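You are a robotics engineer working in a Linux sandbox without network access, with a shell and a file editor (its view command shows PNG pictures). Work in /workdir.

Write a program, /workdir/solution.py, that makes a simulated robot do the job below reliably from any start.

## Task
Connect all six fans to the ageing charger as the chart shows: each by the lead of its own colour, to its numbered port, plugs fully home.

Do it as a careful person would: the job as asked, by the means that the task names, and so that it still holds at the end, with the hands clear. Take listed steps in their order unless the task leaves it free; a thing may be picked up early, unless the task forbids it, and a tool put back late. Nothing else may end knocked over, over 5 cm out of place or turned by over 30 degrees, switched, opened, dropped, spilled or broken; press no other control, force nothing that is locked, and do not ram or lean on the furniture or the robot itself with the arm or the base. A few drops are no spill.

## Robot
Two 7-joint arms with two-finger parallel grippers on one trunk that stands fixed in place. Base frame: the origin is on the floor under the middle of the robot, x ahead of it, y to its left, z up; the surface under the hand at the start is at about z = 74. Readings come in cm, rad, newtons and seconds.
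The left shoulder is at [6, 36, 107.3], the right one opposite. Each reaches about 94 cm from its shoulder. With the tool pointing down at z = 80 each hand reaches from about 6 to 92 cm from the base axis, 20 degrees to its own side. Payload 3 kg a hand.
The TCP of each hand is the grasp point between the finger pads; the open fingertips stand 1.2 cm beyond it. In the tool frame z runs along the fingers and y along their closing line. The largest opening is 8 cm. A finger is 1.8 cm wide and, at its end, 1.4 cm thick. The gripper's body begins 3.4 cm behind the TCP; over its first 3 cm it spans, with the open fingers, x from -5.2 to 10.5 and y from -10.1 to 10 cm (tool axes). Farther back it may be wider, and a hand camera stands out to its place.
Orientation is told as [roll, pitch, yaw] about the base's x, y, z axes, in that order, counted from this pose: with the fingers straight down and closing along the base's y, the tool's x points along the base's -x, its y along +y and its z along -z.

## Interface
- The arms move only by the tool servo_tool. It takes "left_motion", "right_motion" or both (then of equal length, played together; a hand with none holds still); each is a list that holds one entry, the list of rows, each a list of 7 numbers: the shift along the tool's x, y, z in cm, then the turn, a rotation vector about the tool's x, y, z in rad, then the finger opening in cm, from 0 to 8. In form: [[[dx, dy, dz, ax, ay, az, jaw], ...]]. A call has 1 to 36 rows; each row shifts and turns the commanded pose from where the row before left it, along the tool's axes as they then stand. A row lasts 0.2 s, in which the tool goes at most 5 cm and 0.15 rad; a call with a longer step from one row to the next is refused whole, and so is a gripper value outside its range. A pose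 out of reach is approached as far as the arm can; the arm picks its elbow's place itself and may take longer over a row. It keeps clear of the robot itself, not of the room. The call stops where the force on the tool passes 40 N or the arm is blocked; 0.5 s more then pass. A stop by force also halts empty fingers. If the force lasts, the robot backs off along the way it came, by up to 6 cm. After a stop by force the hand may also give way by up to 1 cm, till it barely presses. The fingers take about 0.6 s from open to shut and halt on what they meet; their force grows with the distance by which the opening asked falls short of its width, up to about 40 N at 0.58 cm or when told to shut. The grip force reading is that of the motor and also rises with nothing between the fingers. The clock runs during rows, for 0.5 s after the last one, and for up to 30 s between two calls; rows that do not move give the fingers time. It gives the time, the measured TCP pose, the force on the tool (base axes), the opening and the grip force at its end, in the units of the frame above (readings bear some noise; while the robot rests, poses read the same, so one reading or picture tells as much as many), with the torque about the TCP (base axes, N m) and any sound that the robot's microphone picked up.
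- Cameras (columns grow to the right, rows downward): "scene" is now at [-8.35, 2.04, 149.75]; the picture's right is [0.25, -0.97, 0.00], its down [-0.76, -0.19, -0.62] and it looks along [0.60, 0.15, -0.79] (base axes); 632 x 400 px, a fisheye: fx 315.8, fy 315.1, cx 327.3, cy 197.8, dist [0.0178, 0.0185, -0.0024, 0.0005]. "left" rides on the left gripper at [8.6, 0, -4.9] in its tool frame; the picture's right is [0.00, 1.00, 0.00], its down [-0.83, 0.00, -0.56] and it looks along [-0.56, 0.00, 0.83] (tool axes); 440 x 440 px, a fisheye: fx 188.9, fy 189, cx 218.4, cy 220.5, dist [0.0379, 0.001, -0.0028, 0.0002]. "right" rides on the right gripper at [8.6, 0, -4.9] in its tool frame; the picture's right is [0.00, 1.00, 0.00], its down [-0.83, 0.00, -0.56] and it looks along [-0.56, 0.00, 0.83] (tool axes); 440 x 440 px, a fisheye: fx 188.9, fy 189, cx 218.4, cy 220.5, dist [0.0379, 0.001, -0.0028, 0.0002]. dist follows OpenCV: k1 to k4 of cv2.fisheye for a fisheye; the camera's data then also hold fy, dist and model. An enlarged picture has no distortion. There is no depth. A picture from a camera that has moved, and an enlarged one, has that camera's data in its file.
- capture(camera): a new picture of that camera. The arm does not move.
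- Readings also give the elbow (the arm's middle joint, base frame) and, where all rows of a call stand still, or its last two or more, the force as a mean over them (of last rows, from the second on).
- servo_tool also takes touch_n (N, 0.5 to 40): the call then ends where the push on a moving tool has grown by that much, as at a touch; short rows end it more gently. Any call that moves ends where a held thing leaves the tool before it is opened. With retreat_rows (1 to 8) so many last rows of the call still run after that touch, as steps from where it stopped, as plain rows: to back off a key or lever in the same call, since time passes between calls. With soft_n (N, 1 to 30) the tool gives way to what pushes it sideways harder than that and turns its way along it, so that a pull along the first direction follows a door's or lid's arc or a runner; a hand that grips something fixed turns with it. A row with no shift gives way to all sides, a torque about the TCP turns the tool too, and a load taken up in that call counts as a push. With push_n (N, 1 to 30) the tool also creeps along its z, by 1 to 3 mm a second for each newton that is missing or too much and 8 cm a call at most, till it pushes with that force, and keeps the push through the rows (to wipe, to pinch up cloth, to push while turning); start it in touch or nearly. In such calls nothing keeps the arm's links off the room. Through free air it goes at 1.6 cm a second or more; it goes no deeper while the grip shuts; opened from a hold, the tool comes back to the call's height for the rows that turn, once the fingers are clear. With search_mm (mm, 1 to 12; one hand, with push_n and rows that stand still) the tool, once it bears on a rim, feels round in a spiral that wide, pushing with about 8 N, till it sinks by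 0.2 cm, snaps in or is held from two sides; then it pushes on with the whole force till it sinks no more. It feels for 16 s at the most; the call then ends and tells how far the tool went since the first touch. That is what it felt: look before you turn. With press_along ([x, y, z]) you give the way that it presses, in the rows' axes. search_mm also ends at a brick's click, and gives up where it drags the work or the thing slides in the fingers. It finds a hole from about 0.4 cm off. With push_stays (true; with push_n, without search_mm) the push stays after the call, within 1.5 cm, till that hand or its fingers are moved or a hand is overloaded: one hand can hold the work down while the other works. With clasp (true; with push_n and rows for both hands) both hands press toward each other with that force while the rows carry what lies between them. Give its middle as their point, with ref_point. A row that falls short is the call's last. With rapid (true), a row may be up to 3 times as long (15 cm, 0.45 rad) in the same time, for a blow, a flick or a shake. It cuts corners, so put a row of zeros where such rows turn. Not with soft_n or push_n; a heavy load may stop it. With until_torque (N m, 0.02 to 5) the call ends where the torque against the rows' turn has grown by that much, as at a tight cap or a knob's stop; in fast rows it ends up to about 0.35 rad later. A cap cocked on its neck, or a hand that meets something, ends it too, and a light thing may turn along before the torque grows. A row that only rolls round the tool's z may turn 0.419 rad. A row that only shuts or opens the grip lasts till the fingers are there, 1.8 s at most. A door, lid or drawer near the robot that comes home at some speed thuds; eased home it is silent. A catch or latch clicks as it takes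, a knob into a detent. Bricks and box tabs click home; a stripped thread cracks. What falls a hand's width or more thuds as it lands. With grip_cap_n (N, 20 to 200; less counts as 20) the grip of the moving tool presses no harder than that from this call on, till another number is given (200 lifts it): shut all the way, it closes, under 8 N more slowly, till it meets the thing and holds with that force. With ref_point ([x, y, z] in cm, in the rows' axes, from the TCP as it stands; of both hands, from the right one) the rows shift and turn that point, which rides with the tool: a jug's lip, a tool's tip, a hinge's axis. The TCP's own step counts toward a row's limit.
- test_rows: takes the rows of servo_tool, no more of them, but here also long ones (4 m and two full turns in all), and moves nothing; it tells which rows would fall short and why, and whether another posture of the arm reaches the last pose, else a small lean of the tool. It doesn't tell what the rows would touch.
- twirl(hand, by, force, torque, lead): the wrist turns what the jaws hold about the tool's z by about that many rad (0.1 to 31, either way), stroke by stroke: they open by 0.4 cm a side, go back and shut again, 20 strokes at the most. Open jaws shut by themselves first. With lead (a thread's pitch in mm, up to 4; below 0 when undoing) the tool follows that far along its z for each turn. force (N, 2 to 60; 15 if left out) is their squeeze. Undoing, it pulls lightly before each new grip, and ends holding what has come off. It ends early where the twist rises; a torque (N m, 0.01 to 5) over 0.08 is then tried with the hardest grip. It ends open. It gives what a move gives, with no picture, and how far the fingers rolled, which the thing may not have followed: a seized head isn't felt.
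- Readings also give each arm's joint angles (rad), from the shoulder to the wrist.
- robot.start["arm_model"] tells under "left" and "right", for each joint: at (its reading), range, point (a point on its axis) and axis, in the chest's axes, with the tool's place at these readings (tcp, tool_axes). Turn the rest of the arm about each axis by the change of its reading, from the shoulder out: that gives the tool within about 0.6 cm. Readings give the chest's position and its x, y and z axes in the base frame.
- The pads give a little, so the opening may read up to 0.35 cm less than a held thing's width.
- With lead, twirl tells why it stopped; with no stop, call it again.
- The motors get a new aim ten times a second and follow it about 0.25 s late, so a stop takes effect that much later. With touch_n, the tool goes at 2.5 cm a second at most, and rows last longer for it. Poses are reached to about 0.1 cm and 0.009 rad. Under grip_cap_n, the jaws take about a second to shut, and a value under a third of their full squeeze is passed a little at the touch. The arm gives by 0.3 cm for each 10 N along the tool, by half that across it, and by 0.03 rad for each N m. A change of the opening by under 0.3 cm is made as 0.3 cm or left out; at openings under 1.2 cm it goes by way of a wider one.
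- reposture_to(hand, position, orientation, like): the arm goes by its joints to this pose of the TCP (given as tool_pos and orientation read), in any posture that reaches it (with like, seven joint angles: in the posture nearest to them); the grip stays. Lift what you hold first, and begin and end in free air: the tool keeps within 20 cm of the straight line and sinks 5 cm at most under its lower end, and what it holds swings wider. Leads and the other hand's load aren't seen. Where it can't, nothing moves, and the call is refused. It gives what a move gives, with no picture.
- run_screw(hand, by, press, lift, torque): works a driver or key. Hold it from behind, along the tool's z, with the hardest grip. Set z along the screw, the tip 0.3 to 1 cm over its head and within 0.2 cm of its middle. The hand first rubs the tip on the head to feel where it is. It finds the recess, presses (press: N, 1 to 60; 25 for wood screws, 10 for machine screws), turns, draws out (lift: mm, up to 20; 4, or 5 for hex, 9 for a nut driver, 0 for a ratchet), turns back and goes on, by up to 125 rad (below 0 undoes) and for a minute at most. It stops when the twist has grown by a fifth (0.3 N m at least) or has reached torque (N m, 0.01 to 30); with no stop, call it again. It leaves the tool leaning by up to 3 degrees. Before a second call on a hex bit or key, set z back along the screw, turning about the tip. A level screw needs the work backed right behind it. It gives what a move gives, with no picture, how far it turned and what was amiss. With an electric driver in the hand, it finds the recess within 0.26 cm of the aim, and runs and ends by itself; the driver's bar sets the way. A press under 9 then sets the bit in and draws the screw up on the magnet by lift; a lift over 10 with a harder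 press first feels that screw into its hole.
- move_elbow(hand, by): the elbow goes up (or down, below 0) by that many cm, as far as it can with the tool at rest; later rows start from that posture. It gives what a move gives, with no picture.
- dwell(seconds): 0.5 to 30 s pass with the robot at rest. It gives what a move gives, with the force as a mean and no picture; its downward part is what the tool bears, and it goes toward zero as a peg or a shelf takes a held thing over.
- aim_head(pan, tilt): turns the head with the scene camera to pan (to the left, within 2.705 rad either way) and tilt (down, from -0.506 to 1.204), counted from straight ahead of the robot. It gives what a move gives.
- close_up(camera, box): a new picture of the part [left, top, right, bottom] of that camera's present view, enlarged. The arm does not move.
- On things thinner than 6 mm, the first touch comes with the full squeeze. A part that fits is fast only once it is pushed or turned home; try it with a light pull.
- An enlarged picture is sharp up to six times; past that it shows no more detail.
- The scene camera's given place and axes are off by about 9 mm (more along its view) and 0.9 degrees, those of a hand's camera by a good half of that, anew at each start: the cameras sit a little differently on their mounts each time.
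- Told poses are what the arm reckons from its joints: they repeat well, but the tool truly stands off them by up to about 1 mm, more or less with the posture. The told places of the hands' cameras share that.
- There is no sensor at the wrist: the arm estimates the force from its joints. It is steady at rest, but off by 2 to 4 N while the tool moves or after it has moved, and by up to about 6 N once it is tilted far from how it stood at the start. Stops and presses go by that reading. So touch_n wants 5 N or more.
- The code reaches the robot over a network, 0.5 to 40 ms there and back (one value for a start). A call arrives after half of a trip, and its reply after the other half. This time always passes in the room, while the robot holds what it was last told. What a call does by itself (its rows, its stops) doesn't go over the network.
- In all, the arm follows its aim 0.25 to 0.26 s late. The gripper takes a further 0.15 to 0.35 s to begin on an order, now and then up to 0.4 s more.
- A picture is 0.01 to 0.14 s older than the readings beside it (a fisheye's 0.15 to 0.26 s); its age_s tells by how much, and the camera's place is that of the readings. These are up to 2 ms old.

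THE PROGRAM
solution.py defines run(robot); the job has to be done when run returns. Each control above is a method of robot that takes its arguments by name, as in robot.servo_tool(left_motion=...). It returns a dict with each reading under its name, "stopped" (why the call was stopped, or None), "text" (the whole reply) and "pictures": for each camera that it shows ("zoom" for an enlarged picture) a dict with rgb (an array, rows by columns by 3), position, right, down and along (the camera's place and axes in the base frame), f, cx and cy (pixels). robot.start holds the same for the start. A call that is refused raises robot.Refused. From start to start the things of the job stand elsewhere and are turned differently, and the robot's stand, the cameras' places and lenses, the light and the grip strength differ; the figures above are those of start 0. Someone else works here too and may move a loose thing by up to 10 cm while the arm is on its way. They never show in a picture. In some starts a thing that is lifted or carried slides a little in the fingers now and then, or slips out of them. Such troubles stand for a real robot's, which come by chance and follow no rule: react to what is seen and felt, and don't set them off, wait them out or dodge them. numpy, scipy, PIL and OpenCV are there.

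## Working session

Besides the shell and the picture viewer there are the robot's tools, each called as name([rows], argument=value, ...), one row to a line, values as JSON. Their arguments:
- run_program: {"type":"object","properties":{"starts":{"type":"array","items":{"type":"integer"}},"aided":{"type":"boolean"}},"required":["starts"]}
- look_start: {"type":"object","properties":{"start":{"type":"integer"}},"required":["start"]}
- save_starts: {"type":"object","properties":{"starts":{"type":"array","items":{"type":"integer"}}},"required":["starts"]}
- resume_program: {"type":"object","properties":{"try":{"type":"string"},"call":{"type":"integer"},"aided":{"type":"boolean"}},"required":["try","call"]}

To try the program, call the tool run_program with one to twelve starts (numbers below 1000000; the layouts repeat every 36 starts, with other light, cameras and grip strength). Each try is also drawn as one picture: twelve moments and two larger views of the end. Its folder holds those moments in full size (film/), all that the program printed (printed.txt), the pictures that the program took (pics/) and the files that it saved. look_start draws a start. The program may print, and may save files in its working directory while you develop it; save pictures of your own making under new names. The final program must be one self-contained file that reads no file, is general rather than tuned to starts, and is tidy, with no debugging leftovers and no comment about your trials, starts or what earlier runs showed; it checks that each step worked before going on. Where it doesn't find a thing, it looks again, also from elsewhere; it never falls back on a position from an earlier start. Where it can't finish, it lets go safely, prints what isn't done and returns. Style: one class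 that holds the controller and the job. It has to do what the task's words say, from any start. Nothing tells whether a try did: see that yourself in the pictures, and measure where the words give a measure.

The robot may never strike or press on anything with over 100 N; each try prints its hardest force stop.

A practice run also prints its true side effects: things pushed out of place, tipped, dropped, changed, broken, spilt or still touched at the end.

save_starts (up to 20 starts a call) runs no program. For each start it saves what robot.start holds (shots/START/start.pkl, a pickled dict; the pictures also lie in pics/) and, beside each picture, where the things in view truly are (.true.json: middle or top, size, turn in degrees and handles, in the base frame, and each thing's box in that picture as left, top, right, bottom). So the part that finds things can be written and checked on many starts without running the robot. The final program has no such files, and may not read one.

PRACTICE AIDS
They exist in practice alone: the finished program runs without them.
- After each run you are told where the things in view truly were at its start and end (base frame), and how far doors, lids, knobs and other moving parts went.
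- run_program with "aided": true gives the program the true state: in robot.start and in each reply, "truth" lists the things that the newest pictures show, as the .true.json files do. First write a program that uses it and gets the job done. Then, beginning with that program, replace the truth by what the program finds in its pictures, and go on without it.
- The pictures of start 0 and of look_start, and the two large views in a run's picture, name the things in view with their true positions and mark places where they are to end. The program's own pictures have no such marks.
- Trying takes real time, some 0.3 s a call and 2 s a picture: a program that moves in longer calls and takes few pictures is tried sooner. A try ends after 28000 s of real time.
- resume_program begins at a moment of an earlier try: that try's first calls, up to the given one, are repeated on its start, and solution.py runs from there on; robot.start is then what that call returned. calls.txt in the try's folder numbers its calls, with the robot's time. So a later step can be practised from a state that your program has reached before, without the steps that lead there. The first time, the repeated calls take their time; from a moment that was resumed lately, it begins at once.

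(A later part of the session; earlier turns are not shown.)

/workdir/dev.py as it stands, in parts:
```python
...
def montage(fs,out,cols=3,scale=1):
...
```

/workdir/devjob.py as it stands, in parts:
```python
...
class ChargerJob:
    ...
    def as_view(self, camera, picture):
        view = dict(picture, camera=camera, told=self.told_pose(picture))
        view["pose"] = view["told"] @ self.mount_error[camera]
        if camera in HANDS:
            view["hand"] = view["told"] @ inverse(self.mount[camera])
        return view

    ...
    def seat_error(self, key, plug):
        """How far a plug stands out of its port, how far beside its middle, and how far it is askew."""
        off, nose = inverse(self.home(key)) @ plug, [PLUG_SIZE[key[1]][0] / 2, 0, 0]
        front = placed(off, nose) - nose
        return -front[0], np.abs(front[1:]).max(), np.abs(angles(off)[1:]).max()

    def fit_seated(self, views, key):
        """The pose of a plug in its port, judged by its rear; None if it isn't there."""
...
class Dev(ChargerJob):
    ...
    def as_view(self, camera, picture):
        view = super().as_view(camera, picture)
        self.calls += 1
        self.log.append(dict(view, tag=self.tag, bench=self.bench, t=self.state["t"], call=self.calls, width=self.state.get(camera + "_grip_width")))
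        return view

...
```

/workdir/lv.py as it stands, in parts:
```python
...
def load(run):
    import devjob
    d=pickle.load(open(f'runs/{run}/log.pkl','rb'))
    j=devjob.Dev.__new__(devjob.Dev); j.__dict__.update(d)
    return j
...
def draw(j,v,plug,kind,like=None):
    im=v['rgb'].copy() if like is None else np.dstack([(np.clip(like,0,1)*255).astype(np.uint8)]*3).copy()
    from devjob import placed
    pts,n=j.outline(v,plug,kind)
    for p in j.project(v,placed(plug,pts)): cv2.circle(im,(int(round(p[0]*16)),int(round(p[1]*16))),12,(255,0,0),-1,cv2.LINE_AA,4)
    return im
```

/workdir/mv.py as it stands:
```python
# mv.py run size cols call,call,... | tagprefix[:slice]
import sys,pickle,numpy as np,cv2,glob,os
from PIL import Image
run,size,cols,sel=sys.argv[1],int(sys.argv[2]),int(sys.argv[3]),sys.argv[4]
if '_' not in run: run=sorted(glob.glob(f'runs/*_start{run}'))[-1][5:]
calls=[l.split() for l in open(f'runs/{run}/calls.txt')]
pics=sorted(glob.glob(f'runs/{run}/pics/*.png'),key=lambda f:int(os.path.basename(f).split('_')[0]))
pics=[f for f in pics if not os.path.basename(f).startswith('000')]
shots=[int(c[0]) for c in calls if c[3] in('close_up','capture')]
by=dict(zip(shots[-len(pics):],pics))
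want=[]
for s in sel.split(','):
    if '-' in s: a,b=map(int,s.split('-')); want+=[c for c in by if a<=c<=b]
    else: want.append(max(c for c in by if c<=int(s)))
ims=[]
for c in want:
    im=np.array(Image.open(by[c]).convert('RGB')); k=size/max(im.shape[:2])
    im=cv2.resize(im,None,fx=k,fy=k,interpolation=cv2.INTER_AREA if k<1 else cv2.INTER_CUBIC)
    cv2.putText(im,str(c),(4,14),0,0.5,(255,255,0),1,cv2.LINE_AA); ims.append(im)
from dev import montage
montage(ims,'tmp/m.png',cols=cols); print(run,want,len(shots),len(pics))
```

```bash
cd /workdir && sed -n 253,325p solution.py && ls runs/077_start1868/pics | tail -24 && cat runs/077_start1868/pics/$(ls runs/077_start1868/pics | grep json | tail -1) && cat tmp/pink.py && cat lv.py && nproc && uptime
```

```text
    @staticmethod
    def told_pose(picture):
        matrix = np.eye(4)
        axes = np.array([picture["right"], picture["down"], picture["along"]], float).T
        matrix[:3, :3] = Rotation.from_matrix(axes).as_matrix()
        matrix[:3, 3] = picture["position"]
        return matrix

    def as_view(self, camera, picture):
        view = dict(picture, camera=camera, told=self.told_pose(picture))
        view["pose"] = view["told"] @ self.mount_error[camera]
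        if camera in HANDS:
            view["hand"] = view["told"] @ inverse(self.mount[camera])
        return view

    def capture(self, camera):
        return self.as_view(camera, self.robot.capture(camera=camera)["pictures"][camera])

    def close_up(self, camera, points, whole=None):
        """An enlarged view of the part of the room that holds these points."""
        if whole is None:
            whole = dict(self.lens[camera], pose=self.hand_pose(camera) @ self.mount[camera] @ self.mount_error[camera])
        pixels = self.project(whole, np.reshape(points, (-1, 3)))
        size = np.array(whole["rgb"].shape[1::-1])
        low = np.clip(np.floor(pixels.min(0)), 0, size - 24)
        high = np.clip(np.ceil(pixels.max(0)), low + 23, size - 1)
        reply = self.robot.close_up(camera=camera, box=[int(value) for value in (*low, *high)])
        return self.as_view(camera, reply["pictures"]["zoom"])

    @staticmethod
    def project(view, points):
        local = (np.asarray(points, float) - view["pose"][:3, 3]) @ view["pose"][:3, :3]
        if view.get("model") == "fisheye":
            across = np.maximum(np.linalg.norm(local[..., :2], axis=-1), 1e-9)
            angle = np.arctan2(across, local[..., 2])
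            scale = angle * np.polyval([*view["dist"][::-1], 1], angle ** 2) / across
        else:
            scale = 1 / np.maximum(local[..., 2], 1e-3)
        return local[..., :2] * scale[..., None] * [view["f"], view.get("fy", view["f"])] + [view["cx"], view["cy"]]

    @staticmethod
    def on_plane(view, pixels, point, normal):
        """Where the rays through these pixels of an enlarged view meet a plane."""
        pixels = np.asarray(pixels, float)
        local = np.concatenate([(pixels - [view["cx"], view["cy"]]) / view["f"], np.ones_like(pixels[..., :1])], -1)
        rays, origin = local @ view["pose"][:3, :3].T, view["pose"][:3, 3]
        return origin + rays * (((point - origin) @ normal) / (rays @ normal))[..., None]

    @staticmethod
    def sample(image, pixels, outside=0.0):
        pixels = np.asarray(pixels, np.float32)
        flat = pixels.reshape(-1, pixels.shape[-2], 2)
        values = cv2.remap(image, flat[..., 0], flat[..., 1], cv2.INTER_LINEAR, borderValue=(outside,) * 3)
        return values.reshape(pixels.shape[:-1] + image.shape[2:])

    def seen_at(self, view, points, image=None, outside=0.0):
        image = view["rgb"].astype(np.float32) if image is None else image
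        return self.sample(image, self.project(view, points), outside)

    @staticmethod
    def box(frame, xs, ys, zs):
        return placed(frame, grid(xs, ys, zs).reshape(-1, 3))

    # ---------------------------------------------------------------- the bench

    def on_bench(self, points):
        return placed(inverse(self.bench), points)

    def drawn_back(self, target, distance):
        """The pose, that much farther from the bench's face."""
        return pose(*-distance * self.bench[:3, 0]) @ target

638_zoom.json
638_zoom.png
640_zoom.json
640_zoom.png
654_zoom.json
654_zoom.png
668_zoom.json
668_zoom.png
671_zoom.json
671_zoom.png
673_zoom.json
673_zoom.png
675_zoom.json
675_zoom.png
677_zoom.json
677_zoom.png
680_zoom.json
680_zoom.png
682_zoom.json
682_zoom.png
684_zoom.json
684_zoom.png
686_zoom.json
686_zoom.png
{"position": [66.93, -15.6, 92.04], "right": [-0.0009, 1.0, -0.0001], "down": [0.7718, 0.0007, 0.6359], "along": [0.6359, 0.0005, -0.7718], "f": 269.2, "cx": 305.1, "cy": 348.0, "age_s": 0.233}import sys,glob,os,numpy as np,cv2
from PIL import Image
from dev import montage
ims=[]
for d in sorted(glob.glob(f'runs/{sys.argv[1]}_start*'),key=lambda d:int(d.split('start')[1])):
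    pics=sorted(glob.glob(d+'/pics/*.png'),key=lambda f:int(os.path.basename(f).split('_')[0]))
    for f in (pics[-3],pics[-1]):
        im=np.array(Image.open(f).convert('RGB')); k=min(310/im.shape[1],170/im.shape[0])
        im=cv2.resize(im,None,fx=k,fy=k,interpolation=cv2.INTER_AREA)
        cv2.putText(im,d.split('start')[1],(4,14),0,0.5,(255,255,0),1,cv2.LINE_AA); ims.append(im)
montage(ims,'tmp/m.png',cols=4)
import pickle,glob,numpy as np,importlib,sys
from dev import montage
def load(run):
    import devjob
    d=pickle.load(open(f'runs/{run}/log.pkl','rb'))
    j=devjob.Dev.__new__(devjob.Dev); j.__dict__.update(d)
    return j
def views(j,tag,cam=None): return [v for v in j.log if v['tag'].startswith(tag) and cam in (None,v['camera'])]
import json,cv2
def truth(s):
    th={}
    for f in glob.glob(f'shots/{s}/pics/*.true.json'):
        for t in json.load(open(f))['things']: th[t['name']]=t
    return th
def draw(j,v,plug,kind,like=None):
    im=v['rgb'].copy() if like is None else np.dstack([(np.clip(like,0,1)*255).astype(np.uint8)]*3).copy()
    from devjob import placed
    pts,n=j.outline(v,plug,kind)
    for p in j.project(v,placed(plug,pts)): cv2.circle(im,(int(round(p[0]*16)),int(round(p[1]*16))),12,(255,0,0),-1,cv2.LINE_AA,4)
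    return im
2
 21:47:34 up 18:02,  0 users,  load average: 0.00, 0.05, 0.07
```

```bash
cd /workdir && cat > tmp/rep1868.py <<'EOF'
import lv,dev,numpy as np,devjob,glob,os,cv2
from devjob import *
j=lv.load('079_start1868'); j.note=lambda *a: print(*a); j.calls=0; j.log=[]; j.state={'t':0}
run='077_start1868'
calls=[l.split() for l in open(f'runs/{run}/calls.txt')]
pics=sorted(glob.glob(f'runs/{run}/pics/*.png'),key=lambda f:int(os.path.basename(f).split('_')[0]))
pics=[f for f in pics if not os.path.basename(f).startswith('000')]
shots=[int(c[0]) for c in calls if c[3] in('close_up','capture')]
by=dict(zip(shots[-len(pics):],pics))
print({h:j.benches[h][:3,3] for h in j.benches})
for hand in ('left','right'):
    j.bench=j.benches[hand]
    views=[j.as_view(hand,dev.load(by[c])) for c in (620,622)]
    ims=[]
    for c in ('white','blue','green'):
        key=(c,'wide'); p=j.fit_seated(views,key); print(hand,key,j.seat_error(key,p))
        if c=='blue': ims=[lv.draw(j,v,p,'wide') for v in views]
    if hand=='left': dev.montage(ims,'tmp/m.png',cols=2)
print(shots)
EOF
PYTHONPATH=$PYTHONPATH:. python3 tmp/rep1868.py
```

```text
{'left': array([72.951,  2.021, 73.999]), 'right': array([72.892,  1.931, 73.999])}
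seat ('white', 'wide') 1.0 [ 0.067  0.012 -0.06 ] [-0.024  0.013 -0.053]
left ('white', 'wide') (np.float64(-0.06663186433262447), np.float64(0.05965338255526348), np.float64(0.05292242953905012))
seat ('blue', 'wide') 1.0 [-0.03  -0.008 -0.087] [-0.01   0.001  0.005]
left ('blue', 'wide') (np.float64(0.030091828536003673), np.float64(0.08652392756654102), np.float64(0.004856165554611538))
seat ('green', 'wide') 1.0 [ 0.034  0.04  -0.008] [-0.047 -0.021 -0.071]
left ('green', 'wide') (np.float64(-0.03378374583319488), np.float64(0.04013483189115738), np.float64(0.0709492288550924))
seat ('white', 'wide') 0.1485148514851485 [-0.111  0.603 -0.119] [-0.009  0.086  0.343]
seat ('white', 'wide') 0.24561403508771928 [-0.443 -0.377  0.044] [-0.006 -0.081 -0.189]Traceback (most recent call last):
  File "/workdir/tmp/rep1868.py", line 16, in <module>
    key=(c,'wide'); p=j.fit_seated(views,key); print(hand,key,j.seat_error(key,p))
                                                              ~~~~~~~~~~~~^^^^^^^
  File "/workdir/devjob.py", line 1320, in seat_error
    off, nose = inverse(self.home(key)) @ plug, [PLUG_SIZE[key[1]][0] / 2, 0, 0]
                ~~~~~~~~~~~~~~~~~~~~~~~~^~~~~~
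ValueError: matmul: Input operand 1 does not have enough dimensions (has 0, gufunc core with signature (n?,k),(k,m?)->(n?,m?) requires 1)
```

```bash
cd /workdir && cat > tmp/outs2.py <<'EOF'
import glob,re,numpy as np
rows=[]
def nums(t): return [float(x) for x in re.findall(r"-?\d+\.\d*(?:e-?\d+)?",t.replace('float64',''))]
for f in sorted(glob.glob('runs/0[4-7]*/notes.txt')):
    cur=None; push={}; steps=[]; done=set()
    for l in open(f):
        m=re.search(r"(=====|pressing) \('(\w+)', '(\w+)'\)",l)
        if m:
            cur=(m[2],m[3]); steps=[]
            if m[1]=='=====': done.discard(cur); push[cur]=[]
            else: cur=None
        if ' step ' in l: steps.append((nums(l.split('step')[1]),'True' in l))
        if ' push ' in l and cur:
            v=nums(l.split('push')[1]); first=next((s[0] for s in steps if s[1]),None)
            push[cur].append((v[0],v[1],v[2],'snap' in l, None if first is None else (first[1],first[5]))); steps=[]
        m=re.search(r"seat \('(\w+)', '(\w+)'\) (\S+) \[(.*?)\] \[(.*?)\]",l)
        if m and (m[1],m[2]) not in done and float(m[3])>0.7 and push.get((m[1],m[2])):
            k=(m[1],m[2]); done.add(k); v=list(map(float,m[4].split())); a=list(map(float,m[5].split()))
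            rows.append((f[5:-10],k,v,max(abs(a[1]),abs(a[2])),push[k]))
for kind in ('wide','narrow'):
    r=[x for x in rows if x[1][1]==kind]
    X=np.array([x[2] for x in r]); print(kind,len(r),np.percentile(X[:,0],[0.5,1,2,5,10,25,50,75,95]).round(3), 'corr z',np.corrcoef(X[:,0],X[:,2])[0,1].round(2))
    for name,sel in (('snap easy',lambda p:p[-1][3] and len(p)==1 and p[-1][1]<22),('snap hard',lambda p:p[-1][3] and len(p)==1 and p[-1][1]>=22),('late',lambda p:not p[-1][3] and len(p)==1),('pressed',lambda p:len(p)>1)):
        a=np.array([x[2][0] for x in r if sel(x[4])])
        if len(a): print('  ',name,len(a),np.percentile(a,[0,1,5,25,50,75]).round(3))
    for x in sorted(r,key=lambda x:x[2][0])[:22]: print('    ',x[0],x[1][0],x[2],x[3],[(round(p[0],2),round(p[1]),round(p[2],2),p[3],p[4]) for p in x[4]])
EOF
python3 tmp/outs2.py
```

```text
wide 476 [-0.187 -0.167 -0.123 -0.058 -0.042 -0.011  0.023  0.063  0.086] corr z -0.23
   snap easy 424 [-0.167 -0.086 -0.05  -0.011  0.022  0.062]
   snap hard 26 [-0.22  -0.215 -0.198 -0.131 -0.021  0.072]
   late 21 [-0.161 -0.138 -0.045  0.055  0.063  0.077]
   pressed 5 [-0.002 -0.002 -0.     0.006  0.059  0.061]
     070_start69 blue [-0.22, -0.035, -0.058] 0.009 [(-0.27, 30, -0.11, True, (-0.113, -30.2))]
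     074_start177 blue [-0.199, -0.051, -0.01] 0.016 [(-0.3, 24, -0.14, True, (-0.145, -23.9))]
     044_start24 pink [-0.195, 0.015, -0.11] 0.028 [(-0.28, 23, -0.14, True, (-0.143, -23.2))]
     042_start181 pink [-0.173, 0.064, -0.048] 0.008 [(-0.16, 31, -0.06, True, (-0.057, -30.6))]
     061_start478 white [-0.167, -0.001, 0.11] 0.193 [(0.23, 13, 0.23, True, (0.231, -8.5))]
     068_start557 blue [-0.167, -0.017, -0.043] 0.007 [(-0.13, 28, 0.02, True, (0.021, -27.8))]
     079_start1868 blue [-0.161, -0.013, -0.01] 0.012 [(-0.15, 31, -0.04, False, None)]
     045_start361 pink [-0.157, 0.026, 0.032] 0.036 [(-0.15, 23, -0.06, True, (-0.056, -23.0))]
     045_start365 blue [-0.132, 0.005, -0.087] 0.053 [(-0.09, 24, -0.02, True, (-0.017, -24.0))]
     045_start384 pink [-0.129, 0.016, -0.048] 0.018 [(-0.1, 22, -0.05, True, (-0.052, -22.2))]
     074_start190 pink [-0.117, 0.005, -0.053] 0.029 [(-0.11, 24, -0.03, True, (-0.034, -24.2))]
     067_start406 pink [-0.11, 0.015, -0.055] 0.015 [(-0.28, 20, -0.2, True, (-0.204, -20.3))]
     074_start118 pink [-0.099, 0.024, -0.073] 0.039 [(-0.42, 27, -0.07, True, (-0.074, -26.8))]
     070_start105 white [-0.097, -0.06, 0.093] 0.163 [(0.1, 15, 0.1, True, (0.082, -7.7))]
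     061_start442 purple [-0.094, -0.01, 0.055] 0.117 [(0.02, 15, 0.02, True, (-0.02, -8.4))]
     045_start366 pink [-0.088, 0.028, 0.025] 0.029 [(-0.06, 15, -0.06, True, (-0.08, -11.4))]
     074_start77 green [-0.079, 0.024, 0.073] 0.14 [(0.14, 12, 0.14, True, (0.139, -8.9))]
     042_start192 yellow [-0.076, 0.039, 0.16] 0.11 [(0.08, 15, 0.08, True, (0.003, -9.8))]
     079_start1868 yellow [-0.07, 0.041, -0.031] 0.114 [(0.14, 19, 0.14, True, (0.144, -16.6))]
     044_start20 white [-0.062, -0.002, 0.023] 0.12 [(0.03, 15, 0.03, True, (0.01, -9.0))]
     068_start545 purple [-0.061, -0.023, 0.019] 0.124 [(0.07, 17, 0.07, True, (0.047, -10.4))]
     042_start112 white [-0.06, -0.052, -0.057] 0.133 [(-0.08, 16, -0.07, True, (-0.085, -11.6))]
narrow 466 [-0.25  -0.138 -0.007  0.008  0.017  0.033  0.051  0.068  0.095] corr z -0.18
   snap easy 464 [-0.32  -0.14   0.008  0.033  0.051  0.068]
   snap hard 2 [0.02  0.02  0.022 0.029 0.038 0.048]
     074_start177 blue [-0.32, 0.07, -0.018] 0.027 [(-0.04, 19, -0.04, True, (-0.092, -7.7))]
     074_start213 blue [-0.279, 0.005, 0.094] 0.034 [(0.19, 15, 0.19, True, (0.191, -11.9))]
     074_start141 blue [-0.267, 0.071, 0.085] 0.06 [(0.23, 14, 0.23, True, (0.227, -11.6))]
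     074_start172 yellow [-0.215, 0.123, -0.001] 0.201 [(0.15, 13, 0.15, True, (0.136, -9.2))]
     070_start100 yellow [-0.204, 0.098, -0.047] 0.218 [(0.1, 16, 0.1, True, (0.104, -13.6))]
     070_start28 yellow [-0.103, 0.107, 0.01] 0.204 [(0.15, 15, 0.15, True, (0.152, -11.1))]
     042_start192 white [-0.024, 0.063, 0.007] 0.121 [(0.26, 13, 0.26, True, (0.261, -7.9))]
     068_start586 pink [-0.021, -0.046, -0.016] 0.126 [(0.24, 12, 0.24, True, (0.24, -10.4))]
     061_start406 pink [-0.007, 0.156, 0.059] 0.002 [(0.16, 15, 0.16, True, (0.162, -12.9))]
     074_start213 pink [-0.007, -0.035, 0.014] 0.046 [(0.17, 17, 0.17, True, (0.168, -15.7))]
     070_start69 pink [-0.006, -0.107, 0.014] 0.046 [(0.15, 16, 0.15, True, (0.154, -13.9))]
     044_start21 purple [-0.005, -0.051, 0.042] 0.07 [(0.22, 15, 0.22, True, (0.222, -11.2))]
     044_start20 green [-0.002, 0.087, 0.022] 0.042 [(0.13, 17, 0.13, True, (0.1, -8.9))]
     061_start406 white [-0.002, 0.161, -0.058] 0.016 [(0.15, 13, 0.15, True, (0.102, -8.5))]
     061_start406 purple [-0.0, 0.019, 0.084] 0.018 [(0.18, 14, 0.18, True, (0.184, -13.9))]
     061_start401 yellow [0.001, 0.12, -0.066] 0.026 [(0.24, 13, 0.24, True, (0.239, -9.8))]
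     045_start383 yellow [0.003, -0.078, -0.0] 0.022 [(0.17, 14, 0.17, True, (0.165, -11.6))]
     074_start213 purple [0.004, -0.051, 0.07] 0.032 [(0.23, 15, 0.23, True, (0.229, -13.3))]
     068_start523 green [0.005, -0.048, 0.025] 0.023 [(0.15, 15, 0.15, True, (0.152, -9.6))]
     068_start523 yellow [0.006, 0.011, -0.008] 0.01 [(0.22, 15, 0.22, True, (0.222, -11.6))]
     074_start177 green [0.006, -0.027, 0.013] 0.013 [(0.16, 14, 0.15, True, (0.155, -10.1))]
     045_start383 purple [0.007, 0.023, 0.077] 0.063 [(0.15, 13, 0.15, True, (0.108, -10.0))]
```

```bash
cd /workdir && awk '/#638 =====/,/#668/' runs/079_start1868/notes.txt | cut -c1-200; sed -n 638,664p runs/079_start1868/calls.txt | tr '\n' ';'; python3 mv.py 079_start1868 420 3 638-664
```

```text
865 #638 ===== ('purple', 'narrow') 139.7 135.19
869 #640 home in True [-20.301 -18.212   0.5  ]
875 #646 inspect ('purple', 'narrow') right 0.943 [-20.312 -18.243   0.638] [-0.076  0.208 -2.024]
875 #646 grip (np.float64(2.98), -1.8, np.float64(0.76), np.float64(3.54), False, array([-0.054, -0.214,  0.598]))
879 #648 anchor [-16.   -12.25] 7.0 False
879 #648 entry None
885 #651 down [-0.015 -0.053 -0.052] [ 0.082 -0.037  0.012]
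886 #652 took 1.11 [ 1.382 -0.357 -1.327]
886 #652 unhook 0.0
888 #653 lay [-22.638 -24.358   1.4  ] -1.2
891 #654 heard pop
897 #659 pads [0. 0.]
901 #660 heard pop
906 #664 seat ('yellow', 'narrow') 1.0 [ 0.082 -0.038  0.023] [-0.037 -0.001  0.006]
906 #664 seat ('green', 'narrow') 1.0 [ 0.05  -0.095  0.037] [ 0.007  0.012 -0.001]
906 #664 seat ('blue', 'narrow') 0.964 [ 0.106 -0.089  0.061] [ 0.008 -0.018  0.003]
911 #668 seat ('white', 'wide') 1.0 [ 0.024 -0.008  0.07 ] [ 0.042 -0.015  0.05 ]
638 865.2 s close_up;639 868.8 s servo_tool;640 868.8 s close_up;641 870.7 s servo_tool;642 870.7 s close_up;643 872.9 s servo_tool;644 873.0 s close_up;645 875.4 s servo_tool;646 875.4 s close_up;647 879.2 s servo_tool;648 879.3 s close_up;649 882.3 s servo_tool;650 884.1 s servo_tool;651 885.4 s servo_tool;652 886.5 s servo_tool;653 888.3 s servo_tool;654 890.8 s servo_tool;655 893.2 s servo_tool;656 894.7 s servo_tool;657 895.6 s servo_tool;658 897.0 s servo_tool;659 897.0 s close_up;660 900.6 s servo_tool;661 904.1 s servo_tool;662 904.1 s close_up;663 906.1 s servo_tool;664 906.1 s close_up;079_start1868 [638, 640, 642, 644, 646, 648, 659, 662, 664] 396 396
```

View /workdir/tmp/m.png

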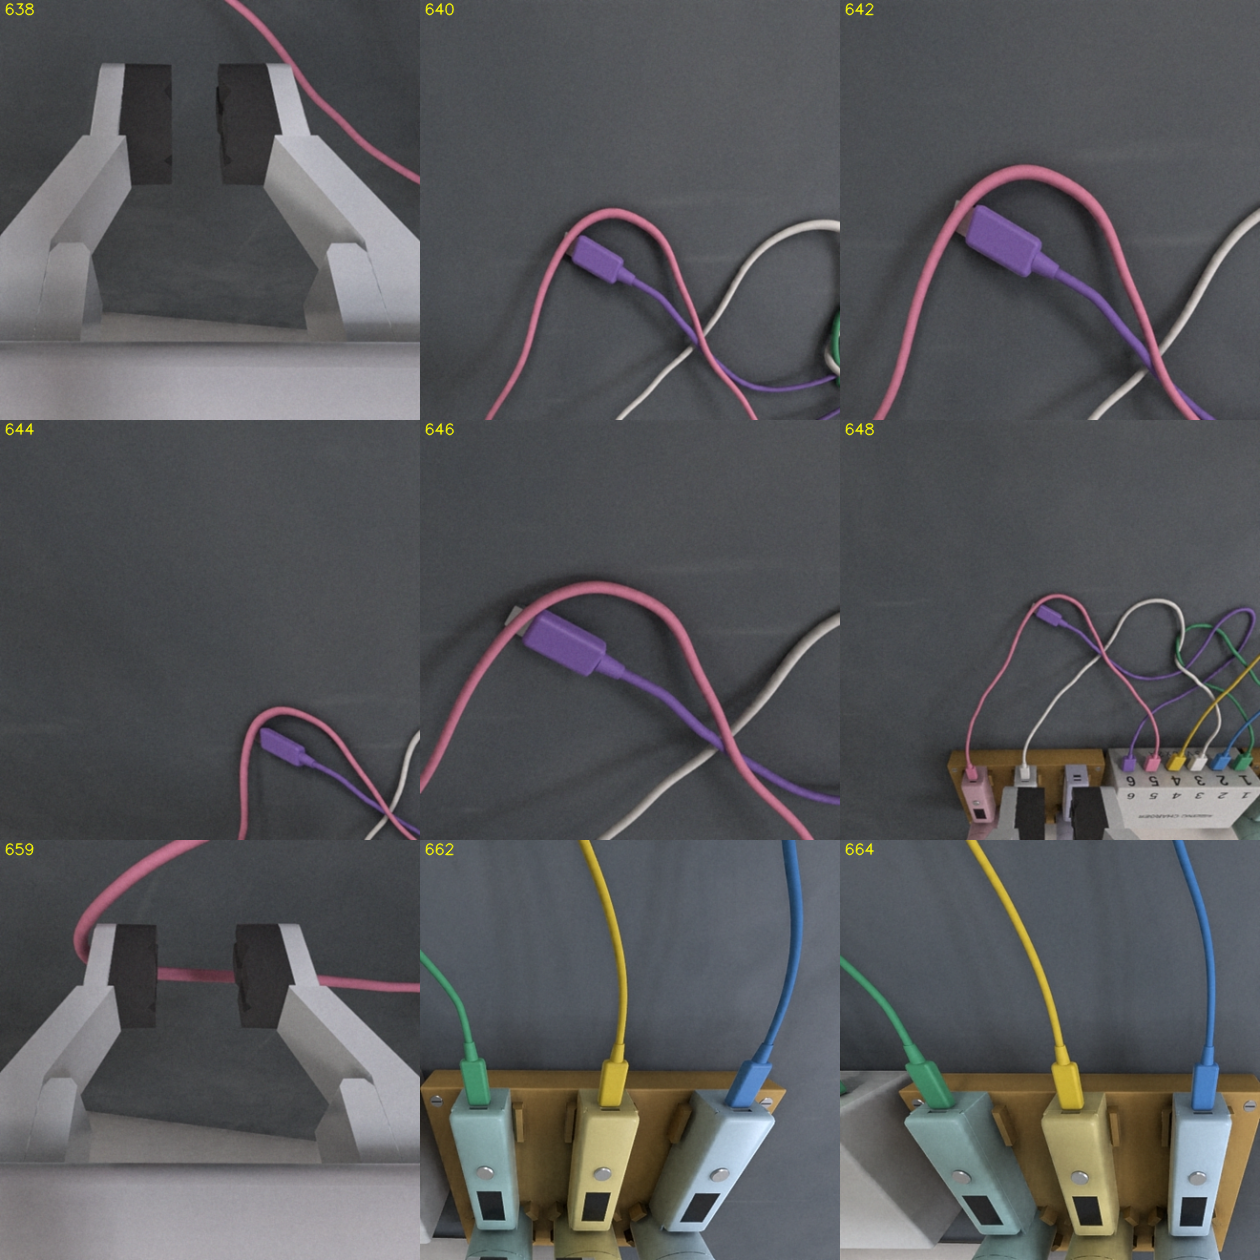

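```bash
cd /workdir && awk '/#1194 =====/,/#1374/' runs/079_start1868/notes.txt | grep -v "home in\|pads\|unhook" | cut -c1-170; python3 mv.py 079_start1868 420 3 1196,1202,1216,1224,1292,1314,1332,1340,1353
```

```text
1649 #1194 ===== ('pink', 'wide') 139.51 127.61
1657 #1202 inspect ('pink', 'wide') right 1.0 [ -8.397 -37.786   0.888] [ 1.427  0.008 -0.784]
1657 #1202 topple -1.0 [(np.True_, True), (np.True_, True)]
1664 #1205 stopped stopped in row 5 ( touch 6
1666 #1206 rolled [0.004 0.447 1.705] [-5.1  2.7  8.9]
1668 #1207 rolled [-0.004  0.12   1.721] [-2.   3.4  8.9]
1669 #1208 rolled [ 0.038 -0.476  1.723] [-4.   2.9  9.7]
1671 #1209 rolled [ 0.077 -1.059  1.545] [-5.4 -0.3  5.4]
1673 #1210 rolled [ 0.019 -1.304  0.813] [-3.1  0.2  5.7]
1675 #1211 rolled [ 0.035 -1.598  0.841] [-0.8  2.5  6.9]
1676 #1212 rolled [-0.016 -2.223  0.313] [-2.7 -0.1  1.1]
1678 #1214 ===== ('pink', 'wide') 139.51 132.89
1687 #1222 inspect ('pink', 'wide') right 0.974 [ -8.624 -38.564   0.85 ] [ 1.562  0.01  -1.037]
1687 #1222 grip (np.float64(2.0), -0.5, np.float64(0.17), np.float64(1.61), False, array([-1.562,  0.   , -0.   ]))
1691 #1224 anchor [-14.   -20.75] 18.0 True
1691 #1224 entry None
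1698 #1227 down [-0.036  0.061  0.032] [0.01  0.035 0.061]
1699 #1228 took 0.81 [ 0.5    0.    -0.586]
1700 #1229 lay [ -7.439 -42.26    1.4  ] -0.5
1710 #1235 ===== ('pink', 'wide') 139.51 131.4
1714 #1238 heard thud
1725 #1249 inspect ('pink', 'wide') right 1.0 [ -0.268 -35.234   0.873] [ 1.546  0.007 -0.406]
1725 #1249 topple 1.0 [(False, True), (False, True)]
1725 #1249 topple -1.0 [(False, True), (False, True)]
1725 #1249 grip None
1725 #1249 ===== ('pink', 'wide') 139.49 129.82
1737 #1259 inspect ('pink', 'wide') right 1.0 [ -0.256 -35.242   0.822] [ 1.571  0.009 -0.403]
1737 #1259 topple 1.0 [(False, True), (False, True)]
1737 #1259 topple -1.0 [(False, True), (False, True)]
1745 #1265 farther [array([ -8.15 , -29.103,   1.208]), array([ -8.08 , -27.967,   2.158]), array([ -8.071, -26.838,   2.715]), array([ -8.227, -25.594,   2.44 ]), array(
1745 #1265 grip (np.float64(7.4), -9.0, np.float64(1.56), np.float64(5.66), False, array([-1.571, -0.129,  0.009]))
1745 #1265 entry [-1.5 -2. ]
1765 #1281 down [0.057 0.012 0.017] [ 0.047  0.025 -0.057]
1767 #1282 took 0.18 [10.39   0.128 -1.91 ]
1768 #1283 lay [-20.08  -27.967   1.401] -0.531
1778 #1290 ===== ('pink', 'wide') 139.49 136.1
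1789 #1300 inspect ('pink', 'wide') right 1.0 [-11.042 -29.212   0.907] [-1.34   0.006 -0.208]
1789 #1300 topple 1.0 [(np.True_, True), (np.True_, True)]
1796 #1303 stopped stopped in row 5 ( touch 6
1797 #1304 rolled [ 0.073 -0.304  1.706] [-4.2 -0.1  7.5]
1799 #1305 rolled [0.075 0.021 1.794] [-7.  -1.6 10.6]
1801 #1306 rolled [0.087 0.555 1.794] [-4.2  0.1  7.5]
1803 #1307 rolled [0.089 1.118 1.614] [-3.7  1.7  5.5]
1804 #1308 rolled [0.037 1.361 0.853] [-3.5 -1.   5. ]
1806 #1309 rolled [0.114 1.869 0.774] [-3.2  1.1  6.3]
1808 #1310 rolled [0.042 2.173 0.196] [-4.6 -3.3  8.8]
1809 #1312 ===== ('pink', 'wide') 139.49 132.29
1818 #1320 inspect ('pink', 'wide') right 1.0 [-10.998 -29.054   0.805] [ 1.545  0.003 -0.206]
1818 #1320 topple -1.0 [(np.True_, True), (np.True_, True)]
1823 #1323 stopped stopped in row 4 ( touch 6
1825 #1324 rolled [-0.039  0.366  1.728] [-3.5  3.2  8.4]
1827 #1325 rolled [ 0.066 -0.226  1.768] [-2.7  1.   8.2]
1828 #1326 rolled [ 0.071 -0.697  1.68 ] [-2.5 -1.7  7.1]
1830 #1327 rolled [ 0.02  -1.103  1.008] [-1.5 -1.1 -0.6]
1832 #1328 rolled [ 0.021 -1.253  0.163] [-7.4  2.4  9.3]
1834 #1330 ===== ('pink', 'wide') 139.49 132.71
1842 #1338 inspect ('pink', 'wide') right 1.0 [-10.46  -28.688   0.81 ] [ 1.548  0.002 -0.194]
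1842 #1338 grip (np.float64(2.0), -0.5, np.float64(0.12), np.float64(1.64), False, array([-1.548, -0.   ,  0.   ]))
1846 #1340 anchor [-13.25 -16.75] 18.0 True
1846 #1340 entry None
1852 #1343 down [-0.092 -0.053 -0.052] [-0.06   0.052 -0.012]
1853 #1344 took 0.81 [ 0.56   0.    -0.509]
1855 #1345 lay [-18.15 -40.76   1.4 ] -1.772
1865 #1351 ===== ('pink', 'wide') 139.49 135.99
1876 #1359 inspect ('pink', 'wide') right 1.0 [-17.754 -40.227   0.912] [ 1.175 -0.001 -1.623]
1876 #1359 topple 1.0 [(np.True_, True), (np.True_, True)]
1884 #1362 stopped stopped in row 6 ( touch 6
1885 #1363 rolled [-0.056  0.244  1.728] [-0.5  0.2  6.9]
1887 #1364 rolled [-0.044  0.735  1.468] [0.  0.8 5.8]
1889 #1365 rolled [-0.06   0.879  0.903] [-5.   0.2  9. ]
1891 #1366 rolled [-0.062  1.492  0.876] [-1.6  0.2  7.4]
1892 #1367 rolled [-0.052  1.7    0.183] [-3.7  1.   4.2]
1903 #1374 seat ('yellow', 'narrow') 1.0 [ 0.113 -0.051 -0.005] [-0.044 -0.008  0.006]
079_start1868 [1195, 1201, 1215, 1223, 1291, 1313, 1331, 1339, 1352] 396 396
```

View /workdir/tmp/m.png

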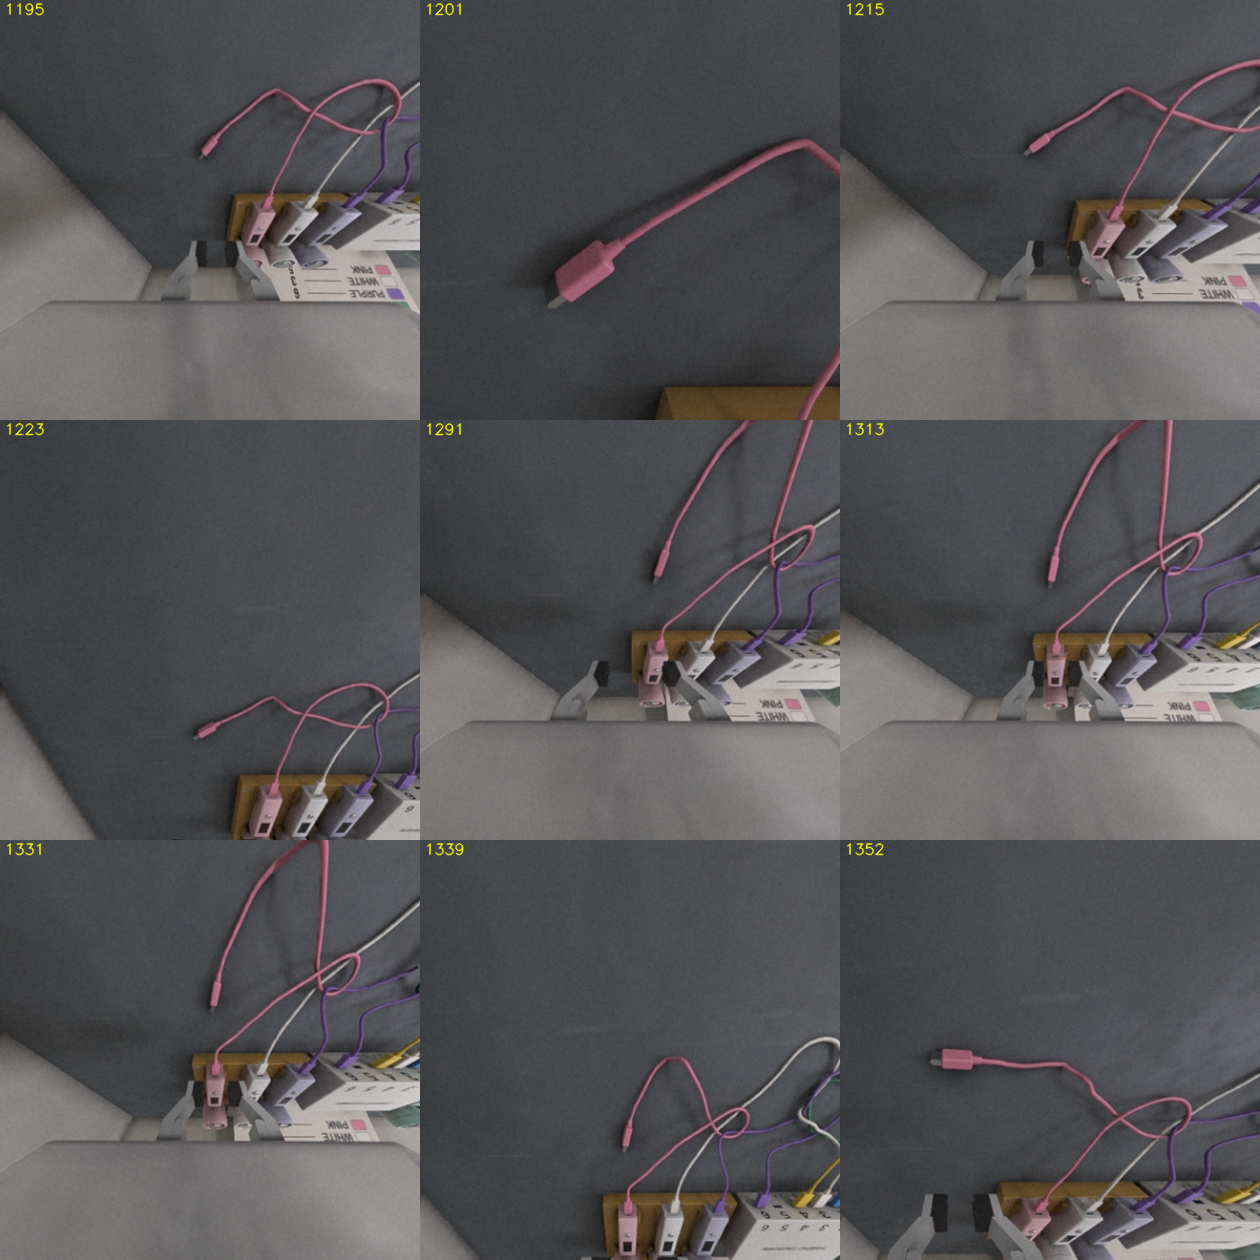

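```bash
cd /workdir && cat ed.py && sed -n 40,100p src/60_insert.py && grep -n "def inspect" -A16 src/30_find.py && grep -n "def lift_out" -A12 src/50_grasp.py && grep -n "def free_spot" -A48 src/50_grasp.py && grep -n "def connect" -A42 src/70_job.py; cat tmp/last.py | head -30; cat t15.py t14.py
```

```text
def edit(path, *pairs):
    s=open(path).read()
    for a,b in pairs:
        assert s.count(a)==1, (path, a[:70], s.count(a))
        s=s.replace(a,b)
    open(path,'w').write(s)
def between(path,a,b,new):
    s=open(path).read(); i=s.index(a); j=s.index(b,i) if b else len(s)
    open(path,'w').write(s[:i]+new+s[j:])

    def push_on(self, hand, goal, first, limit, rim=-np.inf):
        """Pushes toward a pose in short steps, steering against the arm's give, till a plug snaps in or meets the rim.

        Returns the depth that it reached before the push grew hard enough to slide a plug in the fingers.
        """
        ahead, trim, hardest, gently = self.bench[:3, 0], np.zeros(3), 0, first
        self.snapped = False
        for depth in np.arange(first, 1.9, 0.25):
            force = self.force(hand)
            miss = (goal - self.hand_pose(hand))[:3, 3] + 0.02 * (force - np.clip(force, -3, 3))
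            trim += 0.75 * (miss - ahead * (miss @ ahead))
            stopped = self.move(hand, pose(*ahead * depth + trim) @ goal, step=0.13, settle=1, pressing=True)
            reached, hardest = (self.hand_pose(hand) - goal)[:3, 3] @ ahead, max(hardest, -self.force(hand) @ ahead)
            self.note("step", depth, (inverse(goal) @ self.hand_pose(hand))[:3, 3], angles(inverse(goal) @ self.hand_pose(hand))[1], self.force(hand), self.snapped)
            if hardest < 20:
                gently = reached
            too_hard = hardest > (11.5 if reached < rim else limit)
            if stopped or too_hard or reached > 0.45 or (self.snapped and depth > 0.5):
                break
        self.note("push", [gently, hardest], (inverse(goal) @ self.hand_pose(hand))[:3, 3], self.force(hand), "snap" if self.snapped else None)
        self.move(hand, pose(*ahead * (reached + 0.15)) @ goal, step=0.5, settle=1, pressing=True)
        return gently

    def push_in(self, hand, key, held, port):
        """Pushes the held plug into the port from just before it; returns whether it is in far enough to stay."""
        metal = METAL[key[1]]
        goal = port @ pose(x=-PLUG_SIZE[key[1]][0] / 2) @ inverse(held)

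        def at(depth):
            return pose(*port[:3, 0] * depth) @ goal

        self.move(hand, at(-metal - 0.5), step=0.8, settle=2)
        depth = self.push_on(hand, goal, -metal, 25, 0.18 - metal)
        if self.snapped or (key[1] == "wide" and depth > -0.5):
            return True
        self.move(hand, at(-metal - 1.5), step=0.5, settle=1, pressing=True)
        return False

    def withdraw(self, hand, key):
        """Slides the fingers off the plug in its port, presses it home if it has not snapped in yet, and rises."""
        opening = PLUG_SIZE[key[1]][1] + (0.2 if self.has_neighbour(key) else 0.6)
        self.set_jaw(hand, max(self.state[hand + "_grip_width"] + 0.33, opening))
        if self.has_neighbour(key) or not self.snapped:
            back = placed(inverse(self.behind(key, 0.9)), self.aim[hand][:3, 3])[0]
            self.move(hand, self.drawn_back(self.aim[hand], back), step=0.4, settle=1, pressing=True)
            if not self.snapped:
                self.press_back(hand, key, True)
                self.in_doubt |= not self.snapped
        self.rise(hand)

    def fit_to_push(self, key, held):
        most = 0.65 if self.has_neighbour(key) else 2.3
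        return np.abs(angles(held)).max() < 0.23 and 0.15 < self.overlap(key[1], held) < most

    def plug_in(self, hand, key, held):
        """Takes the held plug to its port and pushes it in; returns whether it is home."""
        kind = key[1]
        port = self.bench @ self.ports[key]
        standoff = port @ pose(x=-2.1 - METAL[kind] - PLUG_SIZE[kind][0] / 2)
        if self.move(hand, lifted(standoff @ inverse(held), CARRY_HEIGHT), step=3):
160:    def inspect(self, key):
161-        """Looks at a plug from three places, from farther off if it was missed before; returns the views, or None."""
162-        scale = (1.0, 1.45, 1.2, 1.7)[len(self.missed[key]) % 4]
163-        if self.home_in(key, scale):
164-            views = self.look_round(self.active, self.plugs[key], scale)
165-            self.plugs[key], share = self.fit_lying(views, self.plugs[key], key)
166-            self.note("inspect", key, self.active, share, self.on_bench(self.plugs[key][:3, 3]), angles(self.plugs[key]))
167-            if share > 0.45:
168-                self.missed[key].clear()
169-                return views
170-        self.missed[key].append(self.plugs.pop(key)[:3, 3])
171-        return None
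237:    def lift_out(self, hand, key, others):
238-        """Lifts a plug, drawing it back first from under any cable; returns why it was stopped, or None."""
239-        tip = placed(inverse(self.aim[hand]) @ self.plugs[key], [PLUG_SIZE[key[1]][0] / 2 + METAL[key[1]], 0, 0])
240-        x, y, z = placed(inverse(self.aim[hand]), others).T
241-        over = x[(x > -0.5) & (x < tip[0] + 0.3) & (np.abs(y - tip[1]) < 0.8) & (z > tip[2] + 0.6)]
242-        start = pose(z=0.7) @ self.aim[hand]
243-        back = start @ pose(x=-min(tip[0] + 0.6 - over.min(), 4.5)) if len(over) > 3 else start
244-        back = back if self.can_stand(hand, back) else start
245-        self.note("unhook", (inverse(start) @ back)[0, 3])
246-        return self.move(hand, start, back, lifted(back, CARRY_HEIGHT), step=1.5, pressing=True)
247-
248-    def hooked_side(self, hand):
249-        """The side of the finger that has a cable lying across its pad or its link, or zero."""
302:    def free_spot(self, hand, key, target):
303-        """Where the hand can lay a plug taken at this pose: clear of others, its cable drawn rather than pushed."""
304-        if abs(self.trail(key, target)) > LONG_TRAIL:
305-            room = self.on_bench(target[:3, 3])[0] + 28
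306-            return levelled(self.drawn_back(target, np.clip(room, 0, LONG_TRAIL + 2)), LAY_HEIGHT)
307-        plug, cell = self.plugs[key], 0.25
308-        here = self.on_bench(plug[:3, 3])
309-        self.hover(hand, placed(self.bench, [min(here[0] - 10, -20), here[1], 26]))
310-        view = self.read_table(self.close_up(hand, self.box(self.bench, [-28, -2], here[1] + np.array([-17, 17]), [0])))
311-        xs, ys = np.arange(-36, -0.5, cell), np.arange(-46, 46, cell)
312-        anchor, length = self.anchor(view, key, xs, ys)
313-        tangled = abs(angles(plug)[0]) > 0.4 or here[2] > 2
314-        others = view["clutter"] * (1 - 0.8 * cv2.dilate(view["masks"][key[0]], np.ones((5, 5))))
315-        layers = [self.top_view([view], lambda _: others, self.bench @ pose(z=z), xs, ys) for z in (0.3, 0.8, 2.2)]
316-        clutter = np.abs(layers).mean(0)
317-        spots = grid(xs + 1, ys)
318-        x, y = np.moveaxis(spots, -1, 0)
319-
320-        def distance(point):
321-            return np.linalg.norm(spots - point[:2], axis=2)
322-
323-        near, far = (ndimage.uniform_filter(clutter, size, mode="constant", cval=1) for size in ((16, 24), (24, 32)))
324-        cost = np.interp(x, [-12, -7], [1, 0.5]) * (50 * near + 12 * far)
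325-        cost += sum(4 * np.exp(-(distance(self.on_bench(self.plugs[other][:3, 3])) / 4) ** 2)
326-                    for other in self.plugs if other != key)
327-        cost += sum(4 * np.exp(-(distance(point) / 5) ** 2) for point in self.awkward[key])
328-        self.awkward[key].append(here)
329-        cost += 0.22 * distance(here) + 0.03 * np.abs(y - self.ports[key][1, 3])
330-        cost += 0.6 * np.maximum(length + 7 * tangled - distance(anchor), 0) + 0.3 * np.maximum(-22 - x, 0)
331-        cost[(x > -7) | (distance(self.ports[key[0], ENDS[key[1] == "wide"]][:, 3]) > 38)] = np.inf
332-        leeway = np.interp(x, [-18, -12, -7], [np.pi if abs(angles(plug)[0]) > ON_EDGE else 1.2, 1.2, 0.5])
333-        yaws = np.clip(np.arctan2(y - anchor[1], x - anchor[0]), -leeway, leeway)
334-        pitch = np.clip(angles(plug)[1], 0, 0.4)
335-        takers = [taker for taker in HANDS if self.reaches_port(taker, key)] or HANDS
336-        self.note("anchor", anchor, length, tangled)
337-        self.note("keep", dict(plugs=dict(self.plugs), key=key, target=target, seated=set(self.seated)))
338-        for index in np.argsort(cost, axis=None)[:6000]:
339-            spot = self.bench @ pose(x.flat[index], y.flat[index], LAY_HEIGHT, yaw=yaws.flat[index])
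340-            next_grips = [pose(x=0.8) @ pose(*spot[:3, 3], pitch=pitch, yaw=yaw) @ pose(x=-0.8)
341-                          for yaw in (angles(spot)[2], np.clip(angles(plug)[2], -1.3, 1.3))]
342-            rest = spot @ pose(x=-self.trail(key, target))
343-            can_take = (all(self.can_stand(taker, grip) for grip in next_grips) for taker in takers)
344-            if self.can_stand(hand, rest) and any(can_take):
345-                return rest
346-        return levelled(target, LAY_HEIGHT)
347-
348-    def lay_down(self, hand, target):
349-        """Carries what the hand holds over the hanging cables to a pose on the table, and leaves it there."""
350-        while not self.body_clears(target):
56:    def connect(self, key):
57-        """Makes one attempt at a plug: puts it in, or lays it where it is easier to take."""
58-        self.attempts[key] += 1
59-        views, hand = self.inspect(key), self.active
60-        if views is None:
61-            return
62-        if np.linalg.norm((self.plugs[key] - self.home(key))[:3, 3]) < 1:
63-            return self.seat(key)
64-        course, others = self.surroundings(views, self.plugs[key], key)
65-        self.note("keep", dict(plug=self.plugs[key], key=key, seated=set(self.seated)))
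66-        for side in self.sides_to_fall(key, course):
67-            if self.topple(hand, key, side, others):
68-                return self.toppled[key].append(side)
69-        self.toppled[key].clear()
70-        grip = self.choose_grip(hand, key, course, others)
71-        if grip is None:
72-            return
73-        along, target, opening, direct, others = grip
74-        rest = levelled(target, LAY_HEIGHT) if direct else self.free_spot(hand, key, target)
75-        if not self.take(hand, key, along, target, opening, others):
76-            self.barred[key].append(along)
77-            return self.let_go(hand)
78-        lying = inverse(self.hand_pose(hand)) @ self.plugs[key]
79-        yaw = np.interp(self.overlap(key[1], lying), [0.5, 1], [angles(lying)[2], 0])
80-        held = pose(lying[0, 3], np.sin(yaw), lying[2, 3], pitch=angles(lying)[1], yaw=yaw)
81-        self.note("took", self.state[hand + "_grip_width"], held[:3, 3])
82-        ready = direct and self.holding(hand, key[1]) and self.fit_to_push(key, held)
83-        if not self.lift_out(hand, key, others) and ready and self.plug_in(hand, key, held):
84-            return self.seat(key)
85-        self.barred[key] = self.barred[key] + [along] if direct else []
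86-        if self.state[hand + "_grip_width"] < 0.12:
87-            del self.plugs[key]
88-            return self.let_go(hand)
89-        self.plugs[key] = levelled(rest @ pose(x=self.trail(key, target)), 0.4)
90-        self.lay_down(hand, rest)
91-
92-    def seat(self, key):
93-        self.seated.add(key)
94-        del self.plugs[key]
95-
96-    def unfinished(self):
97-        return [key for key in itertools.product(COLOURS, ENDS) if key not in self.seated or key in self.slack]
98-
import glob,sys,numpy as np,cv2,os
from PIL import Image
from dev import montage
run,n,size,cols=sys.argv[1],int(sys.argv[2]),int(sys.argv[3]),int(sys.argv[4])
fs=sorted(glob.glob(f'runs/{run}/pics/*zoom.png'),key=lambda f:int(os.path.basename(f).split('_')[0]))[-n:]
fs+=sorted(glob.glob(f'runs/{run}/film/*.png'))[-1:]
ims=[]
for f in fs:
    im=np.array(Image.open(f).convert('RGB')); k=size/max(im.shape[:2]); ims.append(cv2.resize(im,None,fx=k,fy=k))
montage(ims,'tmp/m.png',cols=cols)


def run(robot):
    job = Dev.resumed(robot, BLOB)
    key = job.next_plug()
    plain = job.call

    def call(control, **arguments):
        stopped = plain(control, **arguments)
        hand = job.active
        job.note("call", control, job.hand_pose(hand)[:3, 3], job.force(hand), job.state[hand + "_moment"], job.state[hand + "_grip_width"], job.state[hand + "_grip_force"], stopped)
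        return stopped

    job.call = call
    plain_take = job.take

    def take(hand, key, *rest):
        took = plain_take(hand, key, *rest)
        job.close_up(hand, job.box(job.plugs[key], [-3, 2], [-3, 3], [0]))
        return took

    job.take = take
    try:
        job.connect(key)
    finally:
        del job.call, job.take
        job.dump()


def run(robot):
    job = Dev.resumed(robot, BLOB)
    key = job.next_plug()
    plain = job.set_jaw

    def watched(hand, opening):
        box = job.box(job.plugs[key], [-4, 2], [-2.5, 2.5], [0])
        job.close_up(hand, box)
        if opening == 0:
            for step in (1.65, 1.3):
                job.note("jaw", plain(hand, step))
                job.close_up(hand, box)
        width = plain(hand, opening)
        job.close_up(hand, box)
        return width
    job.set_jaw = watched
    job.plug_in = lambda *a: False
    try:
        job.note("=====", key) if 0 else None
        job.connect(key)
    finally:
        del job.set_jaw, job.plug_in
        job.dump()
```

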